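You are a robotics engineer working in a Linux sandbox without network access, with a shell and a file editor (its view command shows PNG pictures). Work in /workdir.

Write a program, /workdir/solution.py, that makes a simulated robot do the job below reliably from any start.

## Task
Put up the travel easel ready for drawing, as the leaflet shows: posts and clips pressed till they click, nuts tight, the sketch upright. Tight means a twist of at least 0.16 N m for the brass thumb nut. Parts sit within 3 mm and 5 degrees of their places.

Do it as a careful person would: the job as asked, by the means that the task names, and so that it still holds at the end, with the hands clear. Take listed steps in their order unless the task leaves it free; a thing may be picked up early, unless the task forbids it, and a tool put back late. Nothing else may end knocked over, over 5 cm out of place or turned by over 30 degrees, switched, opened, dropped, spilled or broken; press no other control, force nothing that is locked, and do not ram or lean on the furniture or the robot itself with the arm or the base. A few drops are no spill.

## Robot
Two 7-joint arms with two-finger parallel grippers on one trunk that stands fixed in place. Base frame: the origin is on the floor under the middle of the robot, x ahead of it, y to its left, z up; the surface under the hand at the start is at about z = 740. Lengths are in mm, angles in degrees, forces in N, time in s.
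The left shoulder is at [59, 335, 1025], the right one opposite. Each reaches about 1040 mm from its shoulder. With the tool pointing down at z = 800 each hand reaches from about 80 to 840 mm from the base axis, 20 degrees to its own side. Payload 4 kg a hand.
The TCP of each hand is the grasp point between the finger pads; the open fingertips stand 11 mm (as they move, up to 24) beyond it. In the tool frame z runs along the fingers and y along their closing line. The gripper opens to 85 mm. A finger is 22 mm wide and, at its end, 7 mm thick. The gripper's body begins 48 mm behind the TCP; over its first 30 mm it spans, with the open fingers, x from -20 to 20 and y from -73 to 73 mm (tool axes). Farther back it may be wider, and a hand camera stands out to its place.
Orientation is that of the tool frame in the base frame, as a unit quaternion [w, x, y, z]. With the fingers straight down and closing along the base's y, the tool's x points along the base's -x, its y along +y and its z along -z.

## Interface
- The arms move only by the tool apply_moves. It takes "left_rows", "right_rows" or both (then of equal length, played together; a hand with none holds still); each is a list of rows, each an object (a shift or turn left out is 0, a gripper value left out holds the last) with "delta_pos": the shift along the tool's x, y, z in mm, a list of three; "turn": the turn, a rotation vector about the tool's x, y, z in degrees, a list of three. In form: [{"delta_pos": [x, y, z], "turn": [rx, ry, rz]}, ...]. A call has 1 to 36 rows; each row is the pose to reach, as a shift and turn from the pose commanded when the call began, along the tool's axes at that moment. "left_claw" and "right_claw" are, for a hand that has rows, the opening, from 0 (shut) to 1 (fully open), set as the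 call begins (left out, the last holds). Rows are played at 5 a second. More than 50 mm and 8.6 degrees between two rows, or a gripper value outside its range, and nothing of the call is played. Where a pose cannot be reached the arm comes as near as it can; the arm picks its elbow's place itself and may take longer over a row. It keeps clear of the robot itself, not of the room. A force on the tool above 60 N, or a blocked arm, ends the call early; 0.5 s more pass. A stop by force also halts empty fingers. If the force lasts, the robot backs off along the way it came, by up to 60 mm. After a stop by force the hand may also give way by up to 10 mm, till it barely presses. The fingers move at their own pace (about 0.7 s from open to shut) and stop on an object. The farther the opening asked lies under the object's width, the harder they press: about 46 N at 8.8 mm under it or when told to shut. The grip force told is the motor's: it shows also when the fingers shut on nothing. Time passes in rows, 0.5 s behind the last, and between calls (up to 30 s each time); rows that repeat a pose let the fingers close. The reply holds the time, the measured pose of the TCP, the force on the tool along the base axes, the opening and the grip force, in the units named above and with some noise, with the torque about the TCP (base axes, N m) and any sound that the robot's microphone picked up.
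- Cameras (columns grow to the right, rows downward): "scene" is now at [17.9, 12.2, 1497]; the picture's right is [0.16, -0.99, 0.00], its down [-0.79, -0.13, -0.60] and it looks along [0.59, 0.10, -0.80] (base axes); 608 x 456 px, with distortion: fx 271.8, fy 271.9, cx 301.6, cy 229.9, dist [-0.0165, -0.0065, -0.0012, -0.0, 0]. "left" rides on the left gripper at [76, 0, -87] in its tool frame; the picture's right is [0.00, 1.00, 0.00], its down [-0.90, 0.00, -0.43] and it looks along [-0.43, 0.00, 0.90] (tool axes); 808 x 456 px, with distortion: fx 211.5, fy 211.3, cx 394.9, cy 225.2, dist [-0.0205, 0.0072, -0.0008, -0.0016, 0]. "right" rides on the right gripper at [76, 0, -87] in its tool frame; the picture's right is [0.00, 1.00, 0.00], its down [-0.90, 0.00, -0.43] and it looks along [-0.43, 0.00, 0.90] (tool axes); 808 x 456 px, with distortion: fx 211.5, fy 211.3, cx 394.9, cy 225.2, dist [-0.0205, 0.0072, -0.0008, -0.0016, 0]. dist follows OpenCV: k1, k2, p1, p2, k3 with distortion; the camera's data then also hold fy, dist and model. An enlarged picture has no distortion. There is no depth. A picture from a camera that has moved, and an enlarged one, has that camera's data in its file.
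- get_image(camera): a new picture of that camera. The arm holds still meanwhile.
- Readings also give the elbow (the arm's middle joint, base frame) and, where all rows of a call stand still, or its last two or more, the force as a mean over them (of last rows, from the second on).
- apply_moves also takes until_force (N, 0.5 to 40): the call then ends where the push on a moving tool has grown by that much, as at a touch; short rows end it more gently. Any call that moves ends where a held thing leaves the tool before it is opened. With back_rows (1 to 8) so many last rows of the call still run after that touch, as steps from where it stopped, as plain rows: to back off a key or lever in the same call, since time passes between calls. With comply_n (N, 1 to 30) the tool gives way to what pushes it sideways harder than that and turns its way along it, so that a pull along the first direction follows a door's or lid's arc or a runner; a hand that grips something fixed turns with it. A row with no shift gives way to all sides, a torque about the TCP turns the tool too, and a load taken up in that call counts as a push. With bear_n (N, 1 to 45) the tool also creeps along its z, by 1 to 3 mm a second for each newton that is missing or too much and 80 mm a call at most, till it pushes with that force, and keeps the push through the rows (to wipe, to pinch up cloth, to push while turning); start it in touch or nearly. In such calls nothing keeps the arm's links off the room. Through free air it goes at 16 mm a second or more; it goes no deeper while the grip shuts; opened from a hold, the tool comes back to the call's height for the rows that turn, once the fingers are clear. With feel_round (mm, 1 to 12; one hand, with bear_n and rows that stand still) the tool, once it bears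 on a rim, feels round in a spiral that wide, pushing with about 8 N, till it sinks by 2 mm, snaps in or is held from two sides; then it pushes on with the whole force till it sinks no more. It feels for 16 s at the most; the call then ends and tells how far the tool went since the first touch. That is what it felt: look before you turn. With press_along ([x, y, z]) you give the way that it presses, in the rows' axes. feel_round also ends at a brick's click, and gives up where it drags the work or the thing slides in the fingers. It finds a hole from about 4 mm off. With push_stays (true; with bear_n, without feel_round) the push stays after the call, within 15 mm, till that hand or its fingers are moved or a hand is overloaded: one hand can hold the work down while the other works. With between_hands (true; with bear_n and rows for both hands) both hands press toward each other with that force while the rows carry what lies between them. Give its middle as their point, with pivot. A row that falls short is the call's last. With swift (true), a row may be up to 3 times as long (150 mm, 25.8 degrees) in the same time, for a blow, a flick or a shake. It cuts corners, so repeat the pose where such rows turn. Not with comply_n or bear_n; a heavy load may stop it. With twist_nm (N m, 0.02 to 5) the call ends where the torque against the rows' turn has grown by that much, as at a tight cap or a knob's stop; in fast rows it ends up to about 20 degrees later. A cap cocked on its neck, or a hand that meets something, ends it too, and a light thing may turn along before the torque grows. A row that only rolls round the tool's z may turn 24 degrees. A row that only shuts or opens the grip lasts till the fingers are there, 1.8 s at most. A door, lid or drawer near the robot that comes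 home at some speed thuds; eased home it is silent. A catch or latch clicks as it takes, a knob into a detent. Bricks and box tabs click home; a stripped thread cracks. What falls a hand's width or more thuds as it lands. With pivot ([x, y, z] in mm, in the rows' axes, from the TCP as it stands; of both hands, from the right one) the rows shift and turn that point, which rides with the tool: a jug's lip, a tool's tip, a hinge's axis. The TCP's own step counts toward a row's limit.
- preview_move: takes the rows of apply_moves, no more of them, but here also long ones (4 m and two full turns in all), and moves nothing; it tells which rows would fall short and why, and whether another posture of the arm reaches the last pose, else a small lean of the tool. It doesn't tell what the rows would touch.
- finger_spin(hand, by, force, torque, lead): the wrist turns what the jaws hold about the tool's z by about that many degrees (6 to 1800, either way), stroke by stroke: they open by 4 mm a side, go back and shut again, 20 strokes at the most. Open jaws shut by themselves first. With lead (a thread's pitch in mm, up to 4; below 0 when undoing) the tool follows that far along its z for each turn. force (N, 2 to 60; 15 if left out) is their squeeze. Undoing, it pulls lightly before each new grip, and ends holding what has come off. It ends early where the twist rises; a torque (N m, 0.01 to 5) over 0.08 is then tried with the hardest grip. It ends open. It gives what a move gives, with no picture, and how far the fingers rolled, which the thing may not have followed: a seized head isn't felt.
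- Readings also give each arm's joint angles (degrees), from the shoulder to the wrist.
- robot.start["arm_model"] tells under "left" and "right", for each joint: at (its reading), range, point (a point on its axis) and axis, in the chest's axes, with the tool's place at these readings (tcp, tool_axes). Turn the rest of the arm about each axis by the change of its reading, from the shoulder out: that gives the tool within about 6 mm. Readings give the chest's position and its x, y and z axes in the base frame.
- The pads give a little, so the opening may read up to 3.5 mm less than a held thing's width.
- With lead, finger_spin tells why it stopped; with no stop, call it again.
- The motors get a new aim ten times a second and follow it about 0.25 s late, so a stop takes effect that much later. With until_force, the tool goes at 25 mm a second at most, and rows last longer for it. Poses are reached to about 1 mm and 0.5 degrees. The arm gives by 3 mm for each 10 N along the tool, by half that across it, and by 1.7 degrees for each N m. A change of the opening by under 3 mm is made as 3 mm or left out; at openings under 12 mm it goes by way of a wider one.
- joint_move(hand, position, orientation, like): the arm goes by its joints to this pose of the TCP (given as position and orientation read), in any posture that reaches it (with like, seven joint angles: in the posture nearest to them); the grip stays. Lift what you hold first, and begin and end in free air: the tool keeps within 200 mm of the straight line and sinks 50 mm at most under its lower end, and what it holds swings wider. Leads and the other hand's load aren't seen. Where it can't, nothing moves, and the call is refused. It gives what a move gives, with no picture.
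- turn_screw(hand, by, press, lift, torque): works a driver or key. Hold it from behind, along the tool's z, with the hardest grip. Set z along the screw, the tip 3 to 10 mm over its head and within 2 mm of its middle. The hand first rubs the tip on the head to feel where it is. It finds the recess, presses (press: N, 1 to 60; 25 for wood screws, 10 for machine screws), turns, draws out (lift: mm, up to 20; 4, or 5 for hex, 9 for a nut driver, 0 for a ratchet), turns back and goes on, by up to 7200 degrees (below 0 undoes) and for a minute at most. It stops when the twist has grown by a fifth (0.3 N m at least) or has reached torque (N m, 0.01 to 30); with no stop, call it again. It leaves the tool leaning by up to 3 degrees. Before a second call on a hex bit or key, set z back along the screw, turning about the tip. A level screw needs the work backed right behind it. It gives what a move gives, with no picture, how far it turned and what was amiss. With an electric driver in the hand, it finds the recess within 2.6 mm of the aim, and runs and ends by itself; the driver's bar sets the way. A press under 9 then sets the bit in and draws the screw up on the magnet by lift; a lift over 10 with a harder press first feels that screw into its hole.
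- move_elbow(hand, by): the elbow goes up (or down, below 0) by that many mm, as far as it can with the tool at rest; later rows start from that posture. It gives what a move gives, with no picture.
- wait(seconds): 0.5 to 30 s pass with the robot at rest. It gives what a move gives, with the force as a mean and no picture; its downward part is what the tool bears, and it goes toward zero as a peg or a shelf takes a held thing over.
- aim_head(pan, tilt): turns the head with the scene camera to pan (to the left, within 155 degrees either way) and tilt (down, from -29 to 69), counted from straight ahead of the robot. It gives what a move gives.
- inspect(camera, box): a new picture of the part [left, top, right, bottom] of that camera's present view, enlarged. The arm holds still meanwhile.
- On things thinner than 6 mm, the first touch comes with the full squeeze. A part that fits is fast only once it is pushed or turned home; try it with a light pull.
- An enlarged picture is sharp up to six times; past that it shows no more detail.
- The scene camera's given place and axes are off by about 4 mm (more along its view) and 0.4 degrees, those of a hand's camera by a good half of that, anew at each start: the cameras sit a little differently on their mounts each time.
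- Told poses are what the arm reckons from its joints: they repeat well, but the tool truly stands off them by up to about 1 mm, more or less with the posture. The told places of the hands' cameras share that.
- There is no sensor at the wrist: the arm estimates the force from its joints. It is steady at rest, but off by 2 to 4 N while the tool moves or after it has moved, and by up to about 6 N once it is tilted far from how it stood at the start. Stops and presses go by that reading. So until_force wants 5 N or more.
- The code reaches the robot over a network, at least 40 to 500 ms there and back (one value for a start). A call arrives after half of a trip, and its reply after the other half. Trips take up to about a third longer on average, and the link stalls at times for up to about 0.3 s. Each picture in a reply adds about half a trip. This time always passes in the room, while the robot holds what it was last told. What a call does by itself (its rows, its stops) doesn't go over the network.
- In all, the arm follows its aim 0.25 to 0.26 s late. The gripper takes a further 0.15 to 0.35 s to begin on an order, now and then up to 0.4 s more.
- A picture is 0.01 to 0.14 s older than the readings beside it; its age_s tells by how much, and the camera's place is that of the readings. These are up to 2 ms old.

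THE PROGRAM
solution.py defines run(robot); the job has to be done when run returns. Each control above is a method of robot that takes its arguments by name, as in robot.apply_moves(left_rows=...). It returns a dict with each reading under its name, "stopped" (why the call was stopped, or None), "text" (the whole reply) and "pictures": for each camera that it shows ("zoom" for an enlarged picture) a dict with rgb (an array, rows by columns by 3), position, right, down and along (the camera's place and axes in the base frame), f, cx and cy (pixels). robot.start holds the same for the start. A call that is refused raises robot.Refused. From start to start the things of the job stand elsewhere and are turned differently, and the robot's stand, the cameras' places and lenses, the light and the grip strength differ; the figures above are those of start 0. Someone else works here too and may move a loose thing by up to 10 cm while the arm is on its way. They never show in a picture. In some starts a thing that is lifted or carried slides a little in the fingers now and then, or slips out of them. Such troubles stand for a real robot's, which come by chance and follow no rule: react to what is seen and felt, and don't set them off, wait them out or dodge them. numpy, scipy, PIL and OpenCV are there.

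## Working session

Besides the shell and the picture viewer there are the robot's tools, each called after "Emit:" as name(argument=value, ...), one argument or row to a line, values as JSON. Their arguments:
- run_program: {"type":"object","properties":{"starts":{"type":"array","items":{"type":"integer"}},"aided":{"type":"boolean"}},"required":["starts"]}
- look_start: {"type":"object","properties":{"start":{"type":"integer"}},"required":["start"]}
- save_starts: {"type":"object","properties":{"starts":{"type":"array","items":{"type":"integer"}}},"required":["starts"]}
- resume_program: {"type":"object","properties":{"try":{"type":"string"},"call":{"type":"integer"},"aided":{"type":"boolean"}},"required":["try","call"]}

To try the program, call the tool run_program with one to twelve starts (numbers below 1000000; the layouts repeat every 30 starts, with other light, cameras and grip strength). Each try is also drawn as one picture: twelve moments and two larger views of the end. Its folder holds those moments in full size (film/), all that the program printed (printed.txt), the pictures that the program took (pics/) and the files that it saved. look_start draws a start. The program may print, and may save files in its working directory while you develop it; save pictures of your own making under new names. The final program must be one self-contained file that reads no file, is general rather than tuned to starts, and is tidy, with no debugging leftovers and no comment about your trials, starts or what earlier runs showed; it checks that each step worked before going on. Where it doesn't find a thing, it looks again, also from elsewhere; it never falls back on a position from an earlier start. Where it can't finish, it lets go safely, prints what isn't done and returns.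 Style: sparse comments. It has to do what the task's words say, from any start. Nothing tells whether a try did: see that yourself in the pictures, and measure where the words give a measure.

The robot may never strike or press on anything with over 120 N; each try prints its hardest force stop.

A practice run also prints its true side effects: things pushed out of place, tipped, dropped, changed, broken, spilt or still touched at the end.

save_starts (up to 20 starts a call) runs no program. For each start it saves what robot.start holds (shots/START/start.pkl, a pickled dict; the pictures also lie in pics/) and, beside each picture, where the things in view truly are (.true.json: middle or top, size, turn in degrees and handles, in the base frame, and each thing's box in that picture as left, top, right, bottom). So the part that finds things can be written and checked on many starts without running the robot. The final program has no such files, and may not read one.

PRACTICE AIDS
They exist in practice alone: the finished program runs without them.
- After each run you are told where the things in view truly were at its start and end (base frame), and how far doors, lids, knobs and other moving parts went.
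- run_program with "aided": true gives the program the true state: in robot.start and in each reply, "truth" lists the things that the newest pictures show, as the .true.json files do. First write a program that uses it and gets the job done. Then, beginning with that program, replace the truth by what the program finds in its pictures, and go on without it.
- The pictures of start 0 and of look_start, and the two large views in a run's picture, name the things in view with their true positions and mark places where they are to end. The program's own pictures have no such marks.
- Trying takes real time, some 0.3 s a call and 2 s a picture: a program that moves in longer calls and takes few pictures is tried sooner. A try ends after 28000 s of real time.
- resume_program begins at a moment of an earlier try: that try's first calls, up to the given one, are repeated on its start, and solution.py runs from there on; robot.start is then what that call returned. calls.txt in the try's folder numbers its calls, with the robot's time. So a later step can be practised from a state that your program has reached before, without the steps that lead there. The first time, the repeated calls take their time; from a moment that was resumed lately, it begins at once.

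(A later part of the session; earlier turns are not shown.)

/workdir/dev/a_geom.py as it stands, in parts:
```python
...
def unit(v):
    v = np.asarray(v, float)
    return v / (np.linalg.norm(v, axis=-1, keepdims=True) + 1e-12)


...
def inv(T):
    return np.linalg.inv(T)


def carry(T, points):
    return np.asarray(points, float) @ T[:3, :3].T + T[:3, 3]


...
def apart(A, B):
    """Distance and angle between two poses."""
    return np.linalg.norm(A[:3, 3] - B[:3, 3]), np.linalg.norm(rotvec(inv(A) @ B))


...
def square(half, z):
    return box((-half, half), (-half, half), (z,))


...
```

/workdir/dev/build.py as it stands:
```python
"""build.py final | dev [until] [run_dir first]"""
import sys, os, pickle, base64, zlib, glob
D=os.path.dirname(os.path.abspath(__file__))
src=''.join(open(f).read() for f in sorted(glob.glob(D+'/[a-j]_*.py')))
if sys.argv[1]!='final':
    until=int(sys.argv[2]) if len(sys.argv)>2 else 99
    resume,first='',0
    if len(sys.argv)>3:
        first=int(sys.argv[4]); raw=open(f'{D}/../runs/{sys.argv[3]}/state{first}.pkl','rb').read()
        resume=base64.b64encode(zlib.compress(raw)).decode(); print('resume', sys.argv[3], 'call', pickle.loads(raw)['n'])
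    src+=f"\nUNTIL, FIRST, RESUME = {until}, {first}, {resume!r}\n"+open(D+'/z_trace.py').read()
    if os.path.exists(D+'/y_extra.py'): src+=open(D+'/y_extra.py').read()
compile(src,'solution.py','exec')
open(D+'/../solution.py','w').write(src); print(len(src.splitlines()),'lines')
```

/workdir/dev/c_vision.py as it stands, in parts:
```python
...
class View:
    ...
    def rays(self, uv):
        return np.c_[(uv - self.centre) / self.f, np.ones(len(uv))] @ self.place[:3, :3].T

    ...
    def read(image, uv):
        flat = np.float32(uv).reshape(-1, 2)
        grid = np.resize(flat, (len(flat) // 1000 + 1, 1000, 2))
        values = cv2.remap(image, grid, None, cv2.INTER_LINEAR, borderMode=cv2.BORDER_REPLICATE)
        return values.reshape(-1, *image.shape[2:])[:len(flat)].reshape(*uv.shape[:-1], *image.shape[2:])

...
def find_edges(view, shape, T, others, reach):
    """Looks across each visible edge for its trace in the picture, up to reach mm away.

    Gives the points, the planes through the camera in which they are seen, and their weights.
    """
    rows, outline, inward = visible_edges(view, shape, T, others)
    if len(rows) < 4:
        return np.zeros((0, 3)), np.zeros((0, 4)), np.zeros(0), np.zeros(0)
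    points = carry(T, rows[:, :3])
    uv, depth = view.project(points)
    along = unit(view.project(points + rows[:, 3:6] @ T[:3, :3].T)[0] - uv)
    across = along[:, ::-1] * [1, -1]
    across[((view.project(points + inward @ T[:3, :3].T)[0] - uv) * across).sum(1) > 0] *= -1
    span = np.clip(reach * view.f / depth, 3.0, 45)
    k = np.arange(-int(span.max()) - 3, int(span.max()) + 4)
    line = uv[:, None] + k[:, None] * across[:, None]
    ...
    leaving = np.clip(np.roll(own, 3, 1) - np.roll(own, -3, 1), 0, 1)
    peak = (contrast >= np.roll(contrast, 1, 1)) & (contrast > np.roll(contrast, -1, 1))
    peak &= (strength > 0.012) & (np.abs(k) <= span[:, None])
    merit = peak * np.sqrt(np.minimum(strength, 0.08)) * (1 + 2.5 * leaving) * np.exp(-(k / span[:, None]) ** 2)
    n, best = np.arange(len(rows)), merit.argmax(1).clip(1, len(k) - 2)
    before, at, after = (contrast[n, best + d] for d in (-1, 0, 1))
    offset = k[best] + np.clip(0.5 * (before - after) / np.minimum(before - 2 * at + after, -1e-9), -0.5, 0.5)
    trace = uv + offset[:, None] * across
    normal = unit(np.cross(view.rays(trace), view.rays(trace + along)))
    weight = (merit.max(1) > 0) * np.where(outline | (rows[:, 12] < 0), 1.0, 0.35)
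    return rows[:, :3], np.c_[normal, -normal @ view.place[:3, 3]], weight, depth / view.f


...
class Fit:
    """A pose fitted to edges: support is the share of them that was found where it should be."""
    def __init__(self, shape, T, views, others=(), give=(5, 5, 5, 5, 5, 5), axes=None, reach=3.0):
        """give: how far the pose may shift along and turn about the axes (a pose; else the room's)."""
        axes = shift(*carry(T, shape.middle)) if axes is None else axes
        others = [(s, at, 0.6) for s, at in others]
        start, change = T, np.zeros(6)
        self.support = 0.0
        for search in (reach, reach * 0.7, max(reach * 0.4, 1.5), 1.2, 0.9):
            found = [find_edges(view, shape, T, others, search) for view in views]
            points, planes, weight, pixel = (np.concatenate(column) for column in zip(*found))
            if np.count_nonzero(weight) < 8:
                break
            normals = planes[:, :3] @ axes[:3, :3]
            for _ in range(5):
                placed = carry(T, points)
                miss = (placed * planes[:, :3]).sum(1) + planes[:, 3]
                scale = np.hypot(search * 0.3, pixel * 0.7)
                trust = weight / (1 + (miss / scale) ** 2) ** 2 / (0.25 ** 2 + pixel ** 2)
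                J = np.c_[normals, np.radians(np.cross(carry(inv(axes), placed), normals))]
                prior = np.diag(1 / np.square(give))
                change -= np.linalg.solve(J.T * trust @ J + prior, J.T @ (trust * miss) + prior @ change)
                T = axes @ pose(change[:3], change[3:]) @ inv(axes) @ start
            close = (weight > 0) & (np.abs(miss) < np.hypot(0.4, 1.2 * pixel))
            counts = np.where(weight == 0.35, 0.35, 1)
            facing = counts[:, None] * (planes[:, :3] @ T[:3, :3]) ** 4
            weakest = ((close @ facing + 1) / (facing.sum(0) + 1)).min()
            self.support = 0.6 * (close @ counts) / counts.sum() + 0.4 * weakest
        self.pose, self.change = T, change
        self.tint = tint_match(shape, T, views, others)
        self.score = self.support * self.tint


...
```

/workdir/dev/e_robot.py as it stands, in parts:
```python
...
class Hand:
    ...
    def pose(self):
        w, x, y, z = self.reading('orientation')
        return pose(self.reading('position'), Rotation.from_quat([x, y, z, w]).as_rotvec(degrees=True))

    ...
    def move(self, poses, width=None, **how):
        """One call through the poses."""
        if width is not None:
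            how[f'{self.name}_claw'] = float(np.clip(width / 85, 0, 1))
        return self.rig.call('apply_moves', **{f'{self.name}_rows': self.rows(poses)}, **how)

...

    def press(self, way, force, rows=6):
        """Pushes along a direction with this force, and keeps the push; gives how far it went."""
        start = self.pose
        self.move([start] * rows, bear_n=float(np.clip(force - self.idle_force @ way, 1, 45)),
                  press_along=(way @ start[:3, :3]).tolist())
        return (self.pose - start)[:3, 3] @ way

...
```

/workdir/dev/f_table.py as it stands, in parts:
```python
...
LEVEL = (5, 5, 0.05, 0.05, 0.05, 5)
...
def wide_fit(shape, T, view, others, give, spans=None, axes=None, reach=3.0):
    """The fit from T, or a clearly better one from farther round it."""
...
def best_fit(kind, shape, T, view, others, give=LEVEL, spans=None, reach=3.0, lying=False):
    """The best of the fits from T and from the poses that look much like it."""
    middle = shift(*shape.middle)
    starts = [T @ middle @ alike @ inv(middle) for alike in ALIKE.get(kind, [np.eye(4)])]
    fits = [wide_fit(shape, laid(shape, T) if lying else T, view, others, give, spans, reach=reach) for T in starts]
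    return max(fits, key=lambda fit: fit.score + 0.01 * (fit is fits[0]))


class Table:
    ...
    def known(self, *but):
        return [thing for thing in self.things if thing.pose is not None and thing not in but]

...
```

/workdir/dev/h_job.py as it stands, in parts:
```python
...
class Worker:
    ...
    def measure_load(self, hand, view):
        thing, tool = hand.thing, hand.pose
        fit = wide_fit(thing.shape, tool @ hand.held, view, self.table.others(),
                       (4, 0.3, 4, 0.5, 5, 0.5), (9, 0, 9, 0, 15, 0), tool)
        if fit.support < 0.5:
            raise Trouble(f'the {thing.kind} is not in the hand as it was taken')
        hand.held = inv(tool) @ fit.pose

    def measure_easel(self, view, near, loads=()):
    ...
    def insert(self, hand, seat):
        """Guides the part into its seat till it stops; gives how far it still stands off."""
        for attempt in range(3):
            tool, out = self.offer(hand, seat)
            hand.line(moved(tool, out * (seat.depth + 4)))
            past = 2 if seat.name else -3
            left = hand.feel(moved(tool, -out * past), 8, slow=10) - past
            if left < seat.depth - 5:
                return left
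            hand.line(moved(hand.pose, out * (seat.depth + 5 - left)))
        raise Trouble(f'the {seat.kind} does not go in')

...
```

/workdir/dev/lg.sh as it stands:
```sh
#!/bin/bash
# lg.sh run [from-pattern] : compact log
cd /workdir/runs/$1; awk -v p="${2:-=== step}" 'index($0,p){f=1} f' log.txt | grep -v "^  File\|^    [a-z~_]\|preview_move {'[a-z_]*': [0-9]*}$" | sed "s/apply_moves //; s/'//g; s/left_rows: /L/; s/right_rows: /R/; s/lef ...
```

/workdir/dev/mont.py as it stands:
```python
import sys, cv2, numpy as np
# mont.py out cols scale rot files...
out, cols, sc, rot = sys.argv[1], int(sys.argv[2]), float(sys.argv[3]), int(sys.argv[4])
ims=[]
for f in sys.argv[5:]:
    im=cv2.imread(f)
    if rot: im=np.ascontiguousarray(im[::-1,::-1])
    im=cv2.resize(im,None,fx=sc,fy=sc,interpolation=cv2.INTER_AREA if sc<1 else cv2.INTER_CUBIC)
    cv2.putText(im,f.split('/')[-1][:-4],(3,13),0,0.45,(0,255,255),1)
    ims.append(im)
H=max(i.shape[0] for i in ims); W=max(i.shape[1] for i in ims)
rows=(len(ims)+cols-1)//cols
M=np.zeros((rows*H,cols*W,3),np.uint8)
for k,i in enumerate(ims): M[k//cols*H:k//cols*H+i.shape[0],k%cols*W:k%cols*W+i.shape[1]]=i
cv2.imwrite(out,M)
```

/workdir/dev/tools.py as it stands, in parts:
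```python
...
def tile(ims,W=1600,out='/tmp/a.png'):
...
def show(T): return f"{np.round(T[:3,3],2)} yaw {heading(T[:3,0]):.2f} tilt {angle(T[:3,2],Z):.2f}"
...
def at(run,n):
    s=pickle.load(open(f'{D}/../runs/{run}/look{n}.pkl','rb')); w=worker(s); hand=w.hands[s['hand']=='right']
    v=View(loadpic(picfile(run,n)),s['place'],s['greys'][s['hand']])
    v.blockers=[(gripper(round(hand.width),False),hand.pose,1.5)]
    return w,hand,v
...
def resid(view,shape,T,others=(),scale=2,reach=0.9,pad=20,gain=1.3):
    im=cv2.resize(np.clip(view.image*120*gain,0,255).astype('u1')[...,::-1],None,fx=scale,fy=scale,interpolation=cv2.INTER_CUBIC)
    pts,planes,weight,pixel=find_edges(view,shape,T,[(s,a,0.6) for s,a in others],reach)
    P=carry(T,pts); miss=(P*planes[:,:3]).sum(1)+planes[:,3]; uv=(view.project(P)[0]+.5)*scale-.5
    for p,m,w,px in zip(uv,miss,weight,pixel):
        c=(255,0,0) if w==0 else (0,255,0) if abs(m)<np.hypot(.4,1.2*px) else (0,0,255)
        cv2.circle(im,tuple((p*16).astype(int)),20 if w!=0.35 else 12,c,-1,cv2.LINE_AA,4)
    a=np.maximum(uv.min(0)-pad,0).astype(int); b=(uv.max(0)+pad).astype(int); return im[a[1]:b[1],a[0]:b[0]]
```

```bash
cd /workdir/runs/014_start1; ../../dev/lg.sh 014_start1 "=== step 1" 200; python3 ../../dev/mont.py /tmp/a.png 3 0.66 0 $(ls v*.jpg | tail -n +6)
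```

```text
=== step 1 the right tall post call 39 real 92
> put the right tall post
   plan tall post at [ 655. -191.  760.] cost 0.6 0.2s [(0, 1, L, 30, 0.3, 0.3)]
> take left tall post  
   #41 {L15, claw: 1.0} t99 p[614.9, -181.3, 894.5] F[0.2, -0.3, 2.3] w85.2 g0.1 j7 -31.5
   #43 {L5, claw: 0.35} t102 p[632.2, -184.7, 862.6] F[-0.1, -0.2, 2.0] w30.4 g0.1 j7 -31.8
   #44 {L13, until_force: 9} t106 p[646.8, -188.9, 835.2] F[-0.3, -1.3, 2.6] w30.4 g0.1 j7 -31.6
     feel left 0.6
   #45 {L1, claw: 0.0} t107 p[646.8, -188.9, 835.4] F[-0.4, -1.4, 2.8] w20.0 g36.6 j7 -31.6
   #46 {L5} t109 p[647.0, -189.2, 870.4] F[1.3, -0.3, 1.0] w20.0 g36.5 j7 -31.1
     fits 0.99/0.97 0.69/0.88 0.69/0.88 0.31/0.64 0.52/0.56 0.75/0.75 0.75/0.75 0.63/0.54 0.30/0.44 0.70/0.86 0.70/0.85 0.49/0.58 0.34/0.57
     took True [-32.2  -0.4  69.6] r[110.3 110.6  30. ]
> insert left the right tall post
   #48 {L10} t112 p[719.6, 36.3, 867.5] F[0.4, -0.5, 2.3] w20.0 g36.8 j7 -34.8
> measure_load left 
     fits 0.99/0.93
     held [-32.1  -0.7  70.2] r[110.5 110.6  30.5]
> measure_easel   
     fits 0.98/0.99
     easel [644.3 142.8 739.9] r[  0.   -0.  -82.9]
   #50 {L2} t114 p[718.4, 36.0, 859.0] F[1.2, -0.3, 2.1] w20.0 g36.6 j7 -35.0
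   #51 {L15, until_force: 8} t118 p[718.5, 36.7, 838.7] F[1.3, -0.1, 4.6] w20.0 g36.5 j7 -35.1
     feel left 1.9
   #52 {L6, bear_n: 19.1, press_along: [-0.5, -0.02, 0.86]} t120 p[718.7, 36.6, 838.3] F[-3.3, 2.2, 18.9] w20.0 g36.7 j7 -35.2
   #53 {L6, bear_n: 27.1, press_along: [-0.51, -0.01, 0.86]} t122 p[718.6, 36.2, 837.2] F[-6.3, 3.8, 26.5] w20.0 g36.6 j7 -35.7 | heard: snap
   #54 {L6, bear_n: 3.6, press_along: [-0.51, -0.01, 0.86]} t124 p[718.2, 36.4, 837.3] F[2.2, -1.0, 1.8] w20.0 g36.7 j7 -35.4
> let_go left
   #55 {L1, claw: 0.35} t125 p[718.3, 36.6, 837.2] F[1.7, -0.1, 2.3] w30.0 g0.0 j7 -35.1
   #56 {L6} t127 p[683.0, 33.5, 897.7] F[0.8, -0.5, 1.2] w30.0 g0.0 j7 -36.3
> check left tall post the right tall post
> measure_easel  
     fits 1.00/1.00
     easel [643.8 142.8 739.8] r[  0.   -0.  -82.9]
     fits 1.00/1.00 0.95/0.97
     check [ 0.2  0.4 -3.  -0.   0.1  0.1] 0.95 0.97
=== step 2 the left short post call 57 real 117
> put the left short post
   plan short post at [431. -20. 750.] cost 2.2 0.2s [(0, 1, R, 60, 0.7, 1.4)]
   plan short post at [ 494. -306.  750.] cost 2.2 0.1s [(0, 1, R, 60, 0.7, 1.4)]
> take right short post  
   #59 {L21, claw: 1.0} t133 p[284.2, 510.4, 1048.9] F[1.8, 0.4, 2.1] w85.2 g0.2 j7 7.9
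   #60 {L5, claw: 1.0} t135 p[210.1, 600.2, 1050.3] F[0.9, -0.8, 0.9] w85.2 g0.1 j7 24.7
   #62 {R21, claw: 1.0} t141 p[411.9, 36.1, 936.5] F[0.7, 0.7, -0.4] w85.2 g0.1 j7 72.9
   #63 {R5, claw: 1.0} t142 p[411.4, 36.0, 826.7] F[0.7, -0.5, 0.0] w85.2 g0.1 j7 70.5
   #65 {R5, claw: 0.35} t146 p[419.3, 18.1, 793.9] F[1.3, 0.1, -0.1] w30.0 g0.0 j7 71.8
   #66 {R13, until_force: 9} t149 p[424.2, 3.6, 767.3] F[-0.2, 0.3, 3.9] w30.0 g0.2 j7 72.7
     feel left 1.5
   #67 {R1, claw: 0.0} t151 p[424.8, 3.4, 767.8] F[1.6, 1.3, 3.8] w20.0 g37.1 j7 72.7
   #68 {R5} t152 p[424.2, 2.9, 800.7] F[1.0, 0.9, -0.7] w20.0 g36.7 j7 73.6
     fits 0.89/0.98 0.89/0.98 0.89/0.98 0.49/0.78 0.69/0.93 0.69/0.93 0.42/0.89 0.54/0.79 0.69/0.83 0.69/0.83 0.52/0.77 0.37/0.83 0.72/0.87 0.72/0.87
     took True [-12.5   0.   27.8] r[  0.1 120.   -0. ]
> insert right the left short post
   #70 {R16} t157 p[564.6, 231.0, 818.5] F[-1.0, -1.7, -0.2] w20.0 g36.4 j7 124.8
> measure_load right 
     fits 0.97/0.97
     held [-12.1  -0.1  25.9] r[ -0.  120.1   0.2]
> measure_easel   
     fits 0.96/0.92
     easel [645.5 144.4 740.3] r[  0.   -0.  -82.7]
   #72 {R2} t159 p[565.0, 233.8, 805.3] F[-1.9, -1.2, -2.0] w20.0 g36.7 j7 124.8
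   #73 {R14, until_force: 8} t162 p[565.9, 233.4, 788.2] F[-2.6, -4.8, 4.5] w20.0 g37.2 j7 125.8
     feel left 4.4
   #74 {R6, bear_n: 15.0, press_along: [-0.87, -0.0, 0.5]} t164 p[565.9, 233.3, 786.9] F[-6.4, -8.6, 14.1] w20.0 g37.2 j7 126.1 | heard: snap
   #75 {R6, bear_n: 1.0, press_along: [-0.87, -0.0, 0.49]} t166 p[565.9, 233.4, 787.0] F[-0.6, -1.5, 1.3] w20.0 g37.0 j7 125.9
> let_go right
   #76 {R1, claw: 0.35} t168 p[565.9, 233.5, 785.4] F[1.8, -1.0, 1.0] w29.6 g0.0 j7 126.0
   #77 {R6} t170 p[573.4, 173.4, 821.1] F[-0.5, -1.1, 0.4] w29.6 g0.0 j7 128.8
> check right short post the left short post
> measure_easel  
     fits 1.00/1.00
     easel [645.1 144.2 740.8] r[  0.  -0. -83.]
     fits 1.00/1.00 0.99/0.94
     check [-0.2  0.1  0.3  0.1 -0.2  0.8] 0.99 0.94
=== step 3 the right short post call 78 real 148
> put the right short post
   plan short post at [ 494. -306.  750.] cost 7.5 0.2s [(0, 23, R, 90, 0.2, 0.2), (23, 1, R, 45, 2.4, 1.1)]
> take right short post  
   #80 {R15, claw: 1.0} t174 p[504.7, -297.0, 839.4] F[1.5, 0.3, -0.4] w85.2 g0.0 j7 83.0
   #82 {R5, claw: 0.35} t178 p[505.7, -295.9, 800.0] F[1.1, -0.1, 0.9] w30.0 g0.1 j7 85.9
   #83 {R12, until_force: 9} t181 p[506.2, -295.2, 769.1] F[1.3, 0.0, 0.5] w30.0 g0.0 j7 87.8
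     feel left 0.6
   #84 {R1, claw: 0.0} t183 p[506.4, -295.0, 769.4] F[1.7, 0.7, 1.1] w20.0 g36.9 j7 87.8
   #85 {R5} t184 p[506.1, -294.8, 804.2] F[1.6, -1.2, 0.1] w20.0 g36.2 j7 85.5
     fits 0.99/0.99 0.78/0.90 0.78/0.90 0.45/0.81 0.35/0.62 0.74/0.90 0.73/0.90 0.39/0.77 0.31/0.75 0.77/0.91 0.77/0.91 0.50/0.82 0.37/0.73 0.42/0.78
     took True [-15.7  -0.   19.5] r[-0.3 90.3  0.1]
> lay_down right 
   #87 {R20} t190 p[442.0, 6.6, 783.6] F[1.4, 0.4, 1.2] w20.0 g36.7 j7 -46.4
> measure_load right 
     fits 0.97/0.90
     held [-15.8   0.   19. ] r[-0.  89.2 -0.1]
   #89 {R2} t191 p[441.6, 6.9, 777.7] F[1.2, -0.1, 0.1] w20.0 g37.1 j7 -47.2
   #90 {R8, until_force: 6} t194 p[442.2, 7.3, 769.7] F[0.5, -0.6, 4.3] w20.0 g36.5 j7 -47.5
     feel left 2.0
> let_go right
   #91 {R1, claw: 0.35} t196 p[442.1, 7.2, 769.7] F[1.3, 0.0, 0.5] w29.6 g0.1 j7 -47.5
   #92 {R6} t198 p[441.7, 8.4, 837.6] F[1.4, 0.7, -0.8] w29.6 g0.1 j7 -49.5
   plan short post at [435.  21. 750.] cost 3.6 0.4s [(0, 1, R, 45, 2.4, 1.1)]
> take right short post  
   #94 {R9, claw: 1.0} t201 p[474.2, -48.5, 815.0] F[-0.9, 0.7, -0.3] w85.2 g0.0 j7 -22.5
   #96 {R5, claw: 0.35} t204 p[460.1, -23.3, 787.6] F[0.8, -0.3, -0.7] w30.0 g0.1 j7 -21.5
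   #97 {R13, until_force: 9} t207 p[448.3, -4.3, 765.8] F[1.2, -2.0, 0.2] w30.0 g0.0 j7 -21.3
     feel left 0.8
   #98 {R1, claw: 0.0} t209 p[448.4, -3.4, 766.2] F[0.2, -1.7, 2.5] w20.0 g36.6 j7 -21.4
   #99 {R5} t211 p[448.2, -3.6, 800.5] F[0.5, -0.5, -1.2] w20.0 g36.9 j7 -23.5
     fits 0.61/0.96 0.62/0.96 0.62/0.96 0.56/0.90 0.52/0.88 0.66/0.90 0.42/0.85 0.54/0.88 0.47/0.81 0.60/0.86 0.59/0.87 0.46/0.81 0.66/0.88 0.66/0.88
     took True [-9.7  0.2 32.7] r[ -0.  135.1  -0.5]
> insert right the right short post
   #101 {R21} t216 p[572.7, 5.2, 841.9] F[0.6, -1.0, 0.5] w20.0 g37.1 j7 106.5
   #102 {R6} t218 p[593.6, 5.7, 823.1] F[-0.6, -0.5, 0.7] w20.0 g36.7 j7 131.2
> measure_load right 
     fits 0.95/0.96
     held [-8.5  0.3 32.9] r[  0.3 139.2  -0.3]
> measure_easel   
     fits 0.57/1.00 0.57/1.00 0.61/1.00 0.41/1.00
     easel [644.7 143.3 740.2] r[ -0.    0.  -82.8]
   #104 {R2} t220 p[593.6, 5.3, 822.9] F[-0.6, -1.9, -0.1] w20.0 g36.4 j7 128.8
> measure_load right 
     fits 0.93/0.96
     held [-8.6  0.3 33. ] r[  0.7 139.2  -0.2]
> measure_easel   
     fits 0.58/1.00 0.58/1.00 0.76/1.00 0.44/0.90
     easel [645.  143.7 739.6] r[ -0.    0.  -83.2]
   #106 {R2} t222 p[592.5, 7.3, 812.2] F[1.0, -0.8, -0.4] w20.0 g36.7 j7 128.4
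   #107 {R14, until_force: 8} t225 p[593.1, 7.0, 806.7] F[-1.8, -0.9, 1.7] w20.0 g36.8 j7 129.3 STOP stopped in row 8 (right hand): the force on the tool changed by as much as was asked; the commanded
     feel left 16.5
   #108 {R2} t226 p[592.8, 7.2, 813.0] F[0.0, -1.0, 0.3] w20.0 g36.3 j7 128.9
   #109 {R2} t227 p[593.0, 5.9, 821.9] F[1.3, -2.5, -0.3] w20.0 g36.8 j7 127.8
> measure_load right 
     fits 0.90/0.96
     held [-8.8  0.4 33.4] r[  1.2 139.3  -0.1]
> measure_easel   
     fits 0.74/1.00 0.74/1.00 0.67/1.00 0.47/1.00
     easel [644.9 143.4 740.7] r[  0.   -0.  -82.9]
   #111 {R2} t229 p[592.4, 5.6, 814.0] F[0.4, 1.1, 0.4] w20.0 g37.0 j7 129.1
   #112 {R15, until_force: 8} t231 p[592.5, 5.6, 806.7] F[-0.7, -2.5, 0.9] w20.0 g36.4 j7 129.4 STOP stopped in row 9 (right hand): the force on the tool changed by as much as was asked; the commanded
     feel left 15.0
   #113 {R2} t233 p[593.3, 6.1, 814.6] F[0.3, -1.9, -0.5] w20.0 g37.0 j7 128.7
   #114 {R2} t234 p[593.3, 5.6, 824.0] F[-0.4, -2.0, -0.2] w20.0 g36.4 j7 127.6
> measure_load right 
     fits 0.93/0.96
     held [-8.8  0.5 33.5] r[  1.6 139.4  -0.1]
> measure_easel   
     fits 0.68/1.00 0.69/1.00 0.58/1.00 0.46/0.98
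     easel [645.5 143.1 740.7] r[  0.   -0.  -83.1]
   #116 {R2} t236 p[592.5, 5.6, 813.9] F[1.3, -1.9, -0.5] w20.0 g36.8 j7 128.9
   #117 {R15, until_force: 8} t238 p[592.4, 5.3, 806.8] F[1.0, -0.9, 0.2] w20.0 g36.9 j7 129.2 STOP stopped in row 9 (right hand): the force on the tool changed by as much as was asked; the commanded 
     feel left 15.0
   #118 {R2} t240 p[593.0, 6.1, 815.0] F[0.0, -2.3, -1.4] w20.0 g36.5 j7 128.6
! insert: the short post does not go in
! put: the short post does not go in
Traceback (most recent call last):
<run_path>.Trouble: the short post does not go in
```

View /tmp/a.png

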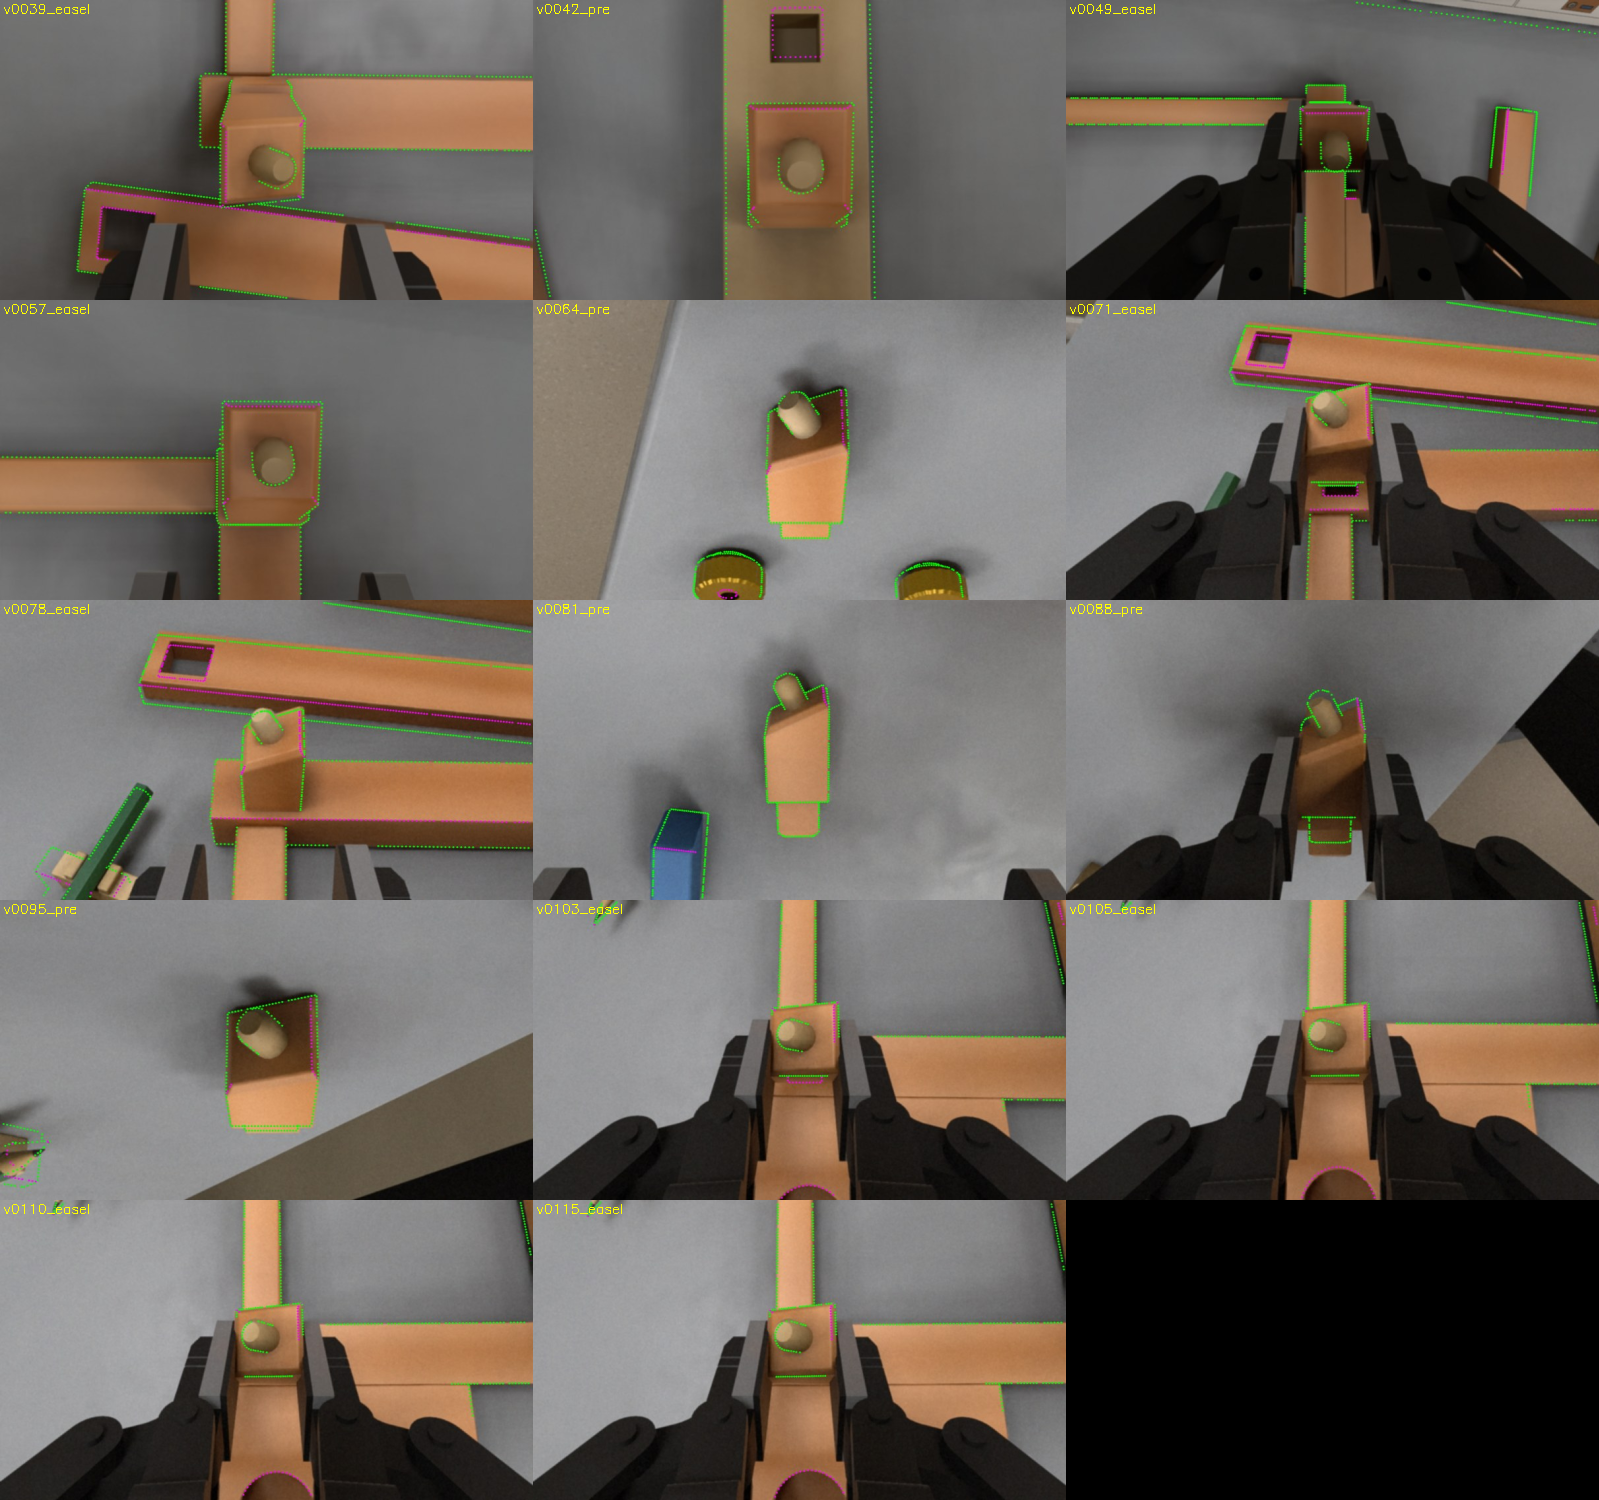

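```bash
cd /workdir/dev; cat > /tmp/t.py <<'E'
import sys; sys.path.insert(0,'/workdir/dev')
from tools import *
ims=[]
for n in (95,64,81):
    w,h,v=at('014_start1',n)
    th=min([t for t in w.table.known() if t.kind=='short post'],key=lambda t:apart(t.pose,h.pose)[0])
    f=best_fit(th.kind,th.shape,th.pose,v,[],LEVEL,(16,16,0,0,0,10),3,True); print(f.support,show(f.pose),carry(f.pose,th.shape.middle))
    ims.append(resid(v,th.shape,f.pose,[],3))
    g=Fit(th.shape,f.pose,[v],[],(5,5,5,.05,.05,5)); print('   free z',g.support,g.change)
for n in (103,71):
    w,h,v=at('014_start1',n); T=h.pose@h.held
    f=Fit(h.thing.shape,T,[v],[],(4,.3,4,.1,.1,.1),h.pose); print(f.support,f.change)
    ims.append(resid(v,h.thing.shape,f.pose,[],4))
tile(ims)
E
python3 /tmp/t.py
```

```text
0.6140217834433235 [433.68  22.74 750.03] yaw -148.57 tilt 90.00 [439.62  12.25 750.03]
   free z 0.8465389514813222 [ 1.38 -2.73  1.5   0.01 -0.    0.45]
0.8896489731584505 [432.11 -20.25 750.03] yaw 100.62 tilt 90.02 [428.23  -8.84 750.03]
   free z 0.8900912451408265 [-0.38  1.07  0.87 -0.01 -0.    0.09]
0.9930027903113738 [ 493.62 -304.28  750.01] yaw 21.87 tilt 90.01 [ 503.38 -297.19  750.01]
   free z 0.9979242541398472 [ 0.13  0.09  0.4  -0.    0.01  0.02]
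0.8984497735529111 [ 0.75 -0.05 -2.86  0.01  0.03 -0.01]
0.9705412604479112 [ 0.4   0.05 -1.94  0.01 -0.    0.01]
```

View /tmp/a.png

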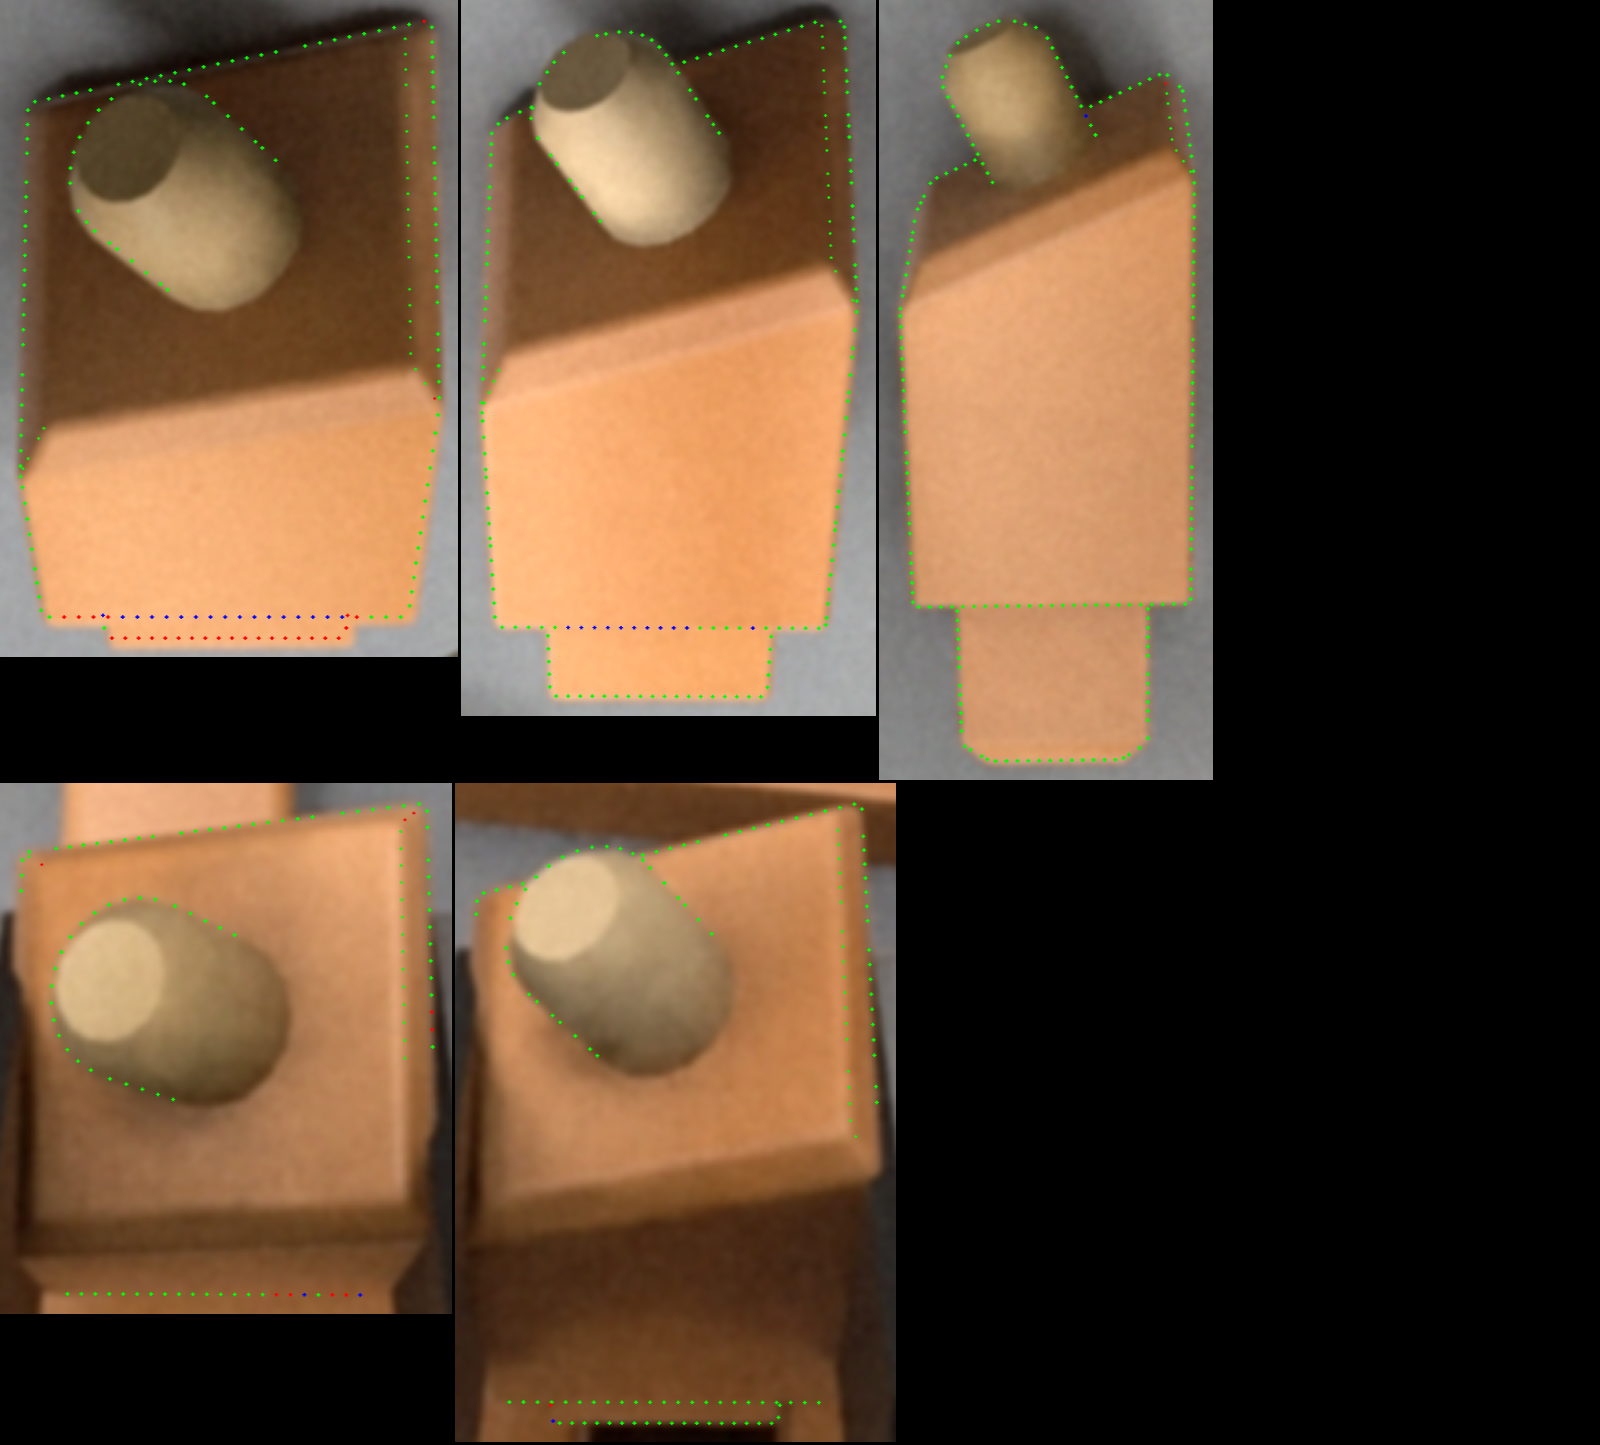

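```bash
cd /workdir/dev; python3 - <<'E'
s=open('c_vision.py').read()
s=s.replace("""    Gives the points, the planes through the camera in which they are seen, and their weights.
""","""    Gives the points, the planes through the camera in which they are seen, their weights,
    the size of a pixel there, and whether they are outline.
""")
s=s.replace("return np.zeros((0, 3)), np.zeros((0, 4)), np.zeros(0), np.zeros(0)","return np.zeros((0, 3)), np.zeros((0, 4)), *np.zeros((3, 0))")
s=s.replace("""    normal = unit(np.cross(view.rays(trace), view.rays(trace + along)))
""","""    normal = unit(np.cross(view.rays(trace), view.rays(trace + across[:, ::-1] * [1, -1])))
""")
s=s.replace("weight, depth / view.f\n","weight, depth / view.f, outline\n")
s=s.replace("start, change = T, np.zeros(6)","start, change = T, np.zeros(7)")
s=s.replace("points, planes, weight, pixel = (np.concatenate(column) for column in zip(*found))","points, planes, weight, pixel, outline = (np.concatenate(column) for column in zip(*found))")
s=s.replace("""                miss = (placed * planes[:, :3]).sum(1) + planes[:, 3]
""","""                miss = (placed * planes[:, :3]).sum(1) + planes[:, 3] + change[6] * outline
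""")
s=s.replace("""/ (0.25 ** 2 + pixel ** 2)
                J = np.c_[normals, np.radians(np.cross(carry(inv(axes), placed), normals))]
                prior = np.diag(1 / np.square(give))
""","""/ (0.25 ** 2 + pixel ** 2) * min(40 / weight.sum(), 1)
                J = np.c_[normals, np.radians(np.cross(carry(inv(axes), placed), normals)), outline]
                prior = np.diag(1 / np.square([*give, 0.12]))
""")
s=s.replace("pose(change[:3], change[3:]) @ inv(axes) @ start","pose(change[:3], change[3:6]) @ inv(axes) @ start")
s=s.replace("self.pose, self.change = T, change","self.pose, self.change = T, change[:6]; self.swell = change[6]")
s=s.replace('''        """give: how far the pose may shift along and turn about the axes (a pose; else the room's)."""''','''        """give: how far the pose may shift along and turn about the axes (a pose; else the room's).

        A seventh unknown lets the outline swell or shrink a little, as blur makes it do.
        """''')
open('c_vision.py','w').write(s)
s=open('tools.py').read()
s=s.replace("pts,planes,weight,pixel=","pts,planes,weight,pixel,_=")
open('tools.py','w').write(s)
s=open('h_job.py').read()
s=s.replace("(4, 0.3, 4, 0.5, 5, 0.5), (9, 0, 9, 0, 15, 0), tool)","(1.2, 0.4, 1.2, 0.4, 0.8, 0.4), (9, 0, 9, 0, 15, 0), tool)")
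s=s.replace("""            if left < seat.depth - 5:
                return left
""","""            if left > seat.depth - 5:
                left -= hand.press(-out, 9, feel_round=4)
            if left < seat.depth - 5:
                return left
            hand.press(-out, 1.5)
""")
open('h_job.py','w').write(s)
s=open('e_robot.py').read()
s=s.replace("def press(self, way, force, rows=6):","def press(self, way, force, **how):").replace("self.move([start] * rows, bear_n","self.move([start] * 6, bear_n").replace("press_along=(way @ start[:3, :3]).tolist())","press_along=(way @ start[:3, :3]).tolist(), **how)")
open('e_robot.py','w').write(s)
E
cat > /tmp/t.py <<'E'
import sys; sys.path.insert(0,'/workdir/dev')
from tools import *
for n in (95,64,81):
    w,h,v=at('014_start1',n)
    th=min([t for t in w.table.known() if t.kind=='short post'],key=lambda t:apart(t.pose,h.pose)[0])
    f=best_fit(th.kind,th.shape,th.pose,v,[],LEVEL,(16,16,0,0,0,10),3,True); print(f.support,show(f.pose),carry(f.pose,th.shape.middle),f.swell)
for n in (29,49,71,88,103):
    w,h,v=at('014_start1',n); T=h.pose@h.held
    f=wide_fit(h.thing.shape,T,v,[],(1.2,.4,1.2,.4,.8,.4),(9,0,9,0,15,0),h.pose); print(n,round(f.support,2),f.change,round(f.swell,2),apart(T,f.pose))
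    if n!=88:
        e=w.easel.pose; w.measure_easel(v,T[:3,3],[(h.thing.shape,f.pose)]); print('   ',show(w.easel.pose))
E
python3 /tmp/t.py; python3 build.py dev 10 014_start1 3
```

```text
0.8575656117015051 [433.21  23.16 750.01] yaw -75.44 tilt 90.01 [439.21  12.7  750.01] 0.17948060198965432
0.8794909210093806 [432.15 -20.31 750.  ] yaw 110.95 tilt 90.00 [428.26  -8.9  750.  ] 0.07575102905187327
0.9930028637032267 [ 493.62 -304.28  750.  ] yaw 28.76 tilt 90.00 [ 503.38 -297.2   750.  ] 0.016053572233536817
resume 014_start1 call 78
1643 linesTraceback (most recent call last):
  File "/tmp/t.py", line 8, in <module>
    w,h,v=at('014_start1',n); T=h.pose@h.held
          ~~^^^^^^^^^^^^^^^^
  File "/workdir/dev/tools.py", line 45, in at
    s=pickle.load(open(f'{D}/../runs/{run}/look{n}.pkl','rb')); w=worker(s); hand=w.hands[s['hand']=='right']
                  ~~~~^^^^^^^^^^^^^^^^^^^^^^^^^^^^^^^^^^^^^^^
FileNotFoundError: [Errno 2] No such file or directory: '/workdir/dev/../runs/014_start1/look29.pkl'
```

Emit:
resume_program(
  try="014_start1",
  call=78,
)

```text
start 1: the program ran to its end; ended at 241 s after 38 calls; force stops 0; side effects: none; picture: runs/015_start1/film.png
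truly, at the start (base frame, mm): travel easel base middle [650.0, 108.0, 751.0], turned -83.0 degrees; easel cross rail middle [629.0, 322.0, 746.0], turned 0.0 degrees; sloping easel arm middle [654.0, -96.0, 762.0], turned -91.0 degrees; sloping easel arm middle [615.0, -354.0, 762.0], turned -157.0 degrees; easel ledge middle [714.0, 399.0, 752.0], turned -5.0 degrees; notched plywood board middle [597.0, 537.0, 824.0], turned -8.0 degrees; spiral drawing pad middle [588.0, 483.0, 820.0], turned -8.0 degrees; green drafting pencil middle [495.0, 162.0, 756.0], turned -104.0 degrees; blue gum eraser middle [441.0, -288.0, 753.0], turned -151.0 degrees; sealed sepia bottle middle [448.0, -159.0, 776.0], turned -24.0 degrees; short easel post middle [428.0, -8.0, 750.0], turned -45.0 degrees; short easel post middle [503.0, -298.0, 750.0], turned -118.0 degrees; tall easel post middle [608.0, -179.0, 804.0], turned -14.0 degrees; tall easel post middle [654.0, -191.0, 804.0], turned -104.0 degrees; brass thumb nut middle [497.0, -69.0, 746.0], turned -153.0 degrees; brass thumb nut middle [426.0, -85.0, 746.0], turned -165.0 degrees
truly, at the end (base frame, mm): travel easel base middle [650.0, 107.0, 751.0], turned -83.0 degrees; easel cross rail middle [629.0, 322.0, 746.0], turned 0.0 degrees; sloping easel arm middle [654.0, -96.0, 762.0], turned -91.0 degrees; sloping easel arm middle [615.0, -354.0, 762.0], turned -157.0 degrees; easel ledge middle [714.0, 399.0, 752.0], turned -5.0 degrees; notched plywood board middle [597.0, 537.0, 824.0], turned -8.0 degrees; spiral drawing pad middle [588.0, 483.0, 820.0], turned -8.0 degrees; green drafting pencil middle [495.0, 162.0, 756.0], turned -104.0 degrees; blue gum eraser middle [441.0, -288.0, 753.0], turned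 -151.0 degrees; sealed sepia bottle middle [448.0, -159.0, 776.0], turned -24.0 degrees; short easel post middle [564.0, 249.0, 774.0], turned -82.0 degrees; short easel post middle [592.0, 20.0, 774.0], turned -83.0 degrees; tall easel post middle [699.0, 265.0, 806.0], turned -83.0 degrees; tall easel post middle [727.0, 37.0, 806.0], turned -83.0 degrees; brass thumb nut middle [497.0, -69.0, 746.0], turned -153.0 degrees; brass thumb nut middle [426.0, -85.0, 746.0], turned -165.0 degrees
96, in run
    builder.put(seat)
    ~~~~~~~~~~~^^^^^^
  File "solution.py", line 1629, in _traced_put
    return _put(self, seat, *a, **k)
  File "solution.py", line 1579, in g
    r = f(self, *a, **k)
  File "solution.py", line 1475, in put
    hand, seat = self.bring(seat)
                 ~~~~~~~~~~^^^^^^
  File "solution.py", line 1323, in bring
    if not self.take(hand, chosen, plan.grips.poses[grip], plan.grips.widths[grip]):
           ~~~~~~~~~^^^^^^^^^^^^^^^^^^^^^^^^^^^^^^^^^^^^^^^^^^^^^^^^^^^^^^^^^^^^^^^
  File "solution.py", line 1579, in g
    r = f(self, *a, **k)
  File "solution.py", line 1339, in take
    self.travel(hand, planned @ grip @ shift(z=-HOVER), 85)
    ~~~~~~~~~~~^^^^^^^^^^^^^^^^^^^^^^^^^^^^^^^^^^^^^^^^^^^^
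  File "solution.py", line 1239, in travel
    raise Trouble(f'the {hand.name} hand has no way there')
<run_path>.Trouble: the left hand has no way there

on easel: 4, calls 116, real 161 s
```

```bash
cd /workdir/runs/015_start1; ../../dev/lg.sh 015_start1 "insert right the right short" 520
```

```text
> insert right the right short post
   #101 {R21} t217 p[573.1, 4.1, 843.2] F[-0.2, -0.4, -1.2] w20.0 g37.2 j7 107.4
   #102 {R6} t219 p[593.6, 5.8, 823.3] F[0.0, -2.5, -1.0] w20.0 g37.1 j7 131.4
> measure_load right 
     fits 0.93/0.96
     held [-10.2   0.   31.6] r[ -0.3 135.1  -0.1]
> measure_easel   
     fits 0.57/0.99 0.57/0.99 0.52/0.96 0.47/0.97
     easel [644.8 143.3 740.1] r[ -0.   -0.  -82.9]
   #104 {R2} t221 p[593.8, 5.7, 811.8] F[-1.0, -1.5, -0.2] w20.0 g37.1 j7 132.1
   #105 {R15, until_force: 8} t225 p[593.6, 6.4, 791.7] F[-1.4, -0.1, 3.1] w20.0 g36.7 j7 133.8
     feel left 2.0
   #106 {R6, bear_n: 16.8, press_along: [-0.71, -0.0, 0.71]} t227 p[593.6, 6.2, 790.4] F[-6.6, -4.2, 17.7] w20.0 g37.1 j7 133.9 | heard: snap
   #107 {R6, bear_n: 1.3, press_along: [-0.71, -0.0, 0.7]} t229 p[593.6, 6.3, 790.5] F[-0.8, 0.0, 0.8] w20.0 g36.6 j7 133.7
> let_go right
   #108 {R1, claw: 0.35} t230 p[593.6, 6.3, 790.5] F[-0.9, -0.2, 0.6] w29.6 g0.0 j7 133.7
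   #109 {R6} t232 p[599.7, -43.2, 840.0] F[0.7, -0.9, 0.3] w29.6 g0.1 j7 134.1
> check right short post the right short post
> measure_easel  
     fits 1.00/1.00
     easel [644.9 143.5 740. ] r[  0.    0.  -82.9]
     fits 1.00/1.00 0.97/0.97
     check [-0.   0.   0.8  0.1  0.1  0.2] 0.97 0.97
=== step 4 the rail call 110 real 156
> put the rail
   plan rail at [628. 322. 740.] cost 0.4 0.0s [(0, 2, L, 15, 0.2, 0.2)]
> take left rail  
   #112 {R21, claw: 1.0} t238 p[277.9, -501.1, 1051.0] F[1.1, -0.5, 0.1] w84.8 g0.0 j7 87.8
   #113 {R5, claw: 1.0} t240 p[210.2, -600.2, 1050.0] F[2.0, 0.4, 0.8] w84.8 g0.1 j7 84.3
   #114 preview_move {L20} | left hand would fall short: row 13 (row 13: joint 1, 6 at its end (1 is at the shoulder); short by 6.0 mm and 0.0 degrees; another posture of the arm reaches the last pose)
   #115 preview_move {L21} | left hand would fall short: row 14 (row 14: joint 1, 6 at its end (1 is at the shoulder); short by 10.0 mm and 1.0 degrees; another posture of the arm reaches the last pose)
   #116 preview_move {L23} | left hand would fall short: row 15 (row 15: joint 6 at its end (1 is at the shoulder); short by 22.0 mm and 1.0 degrees; another posture of the arm reaches the last pose)
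! take: the left hand has no way there
     fits 
! put: the left hand has no way there
Traceback (most recent call last):
<run_path>.Trouble: the left hand has no way there
```

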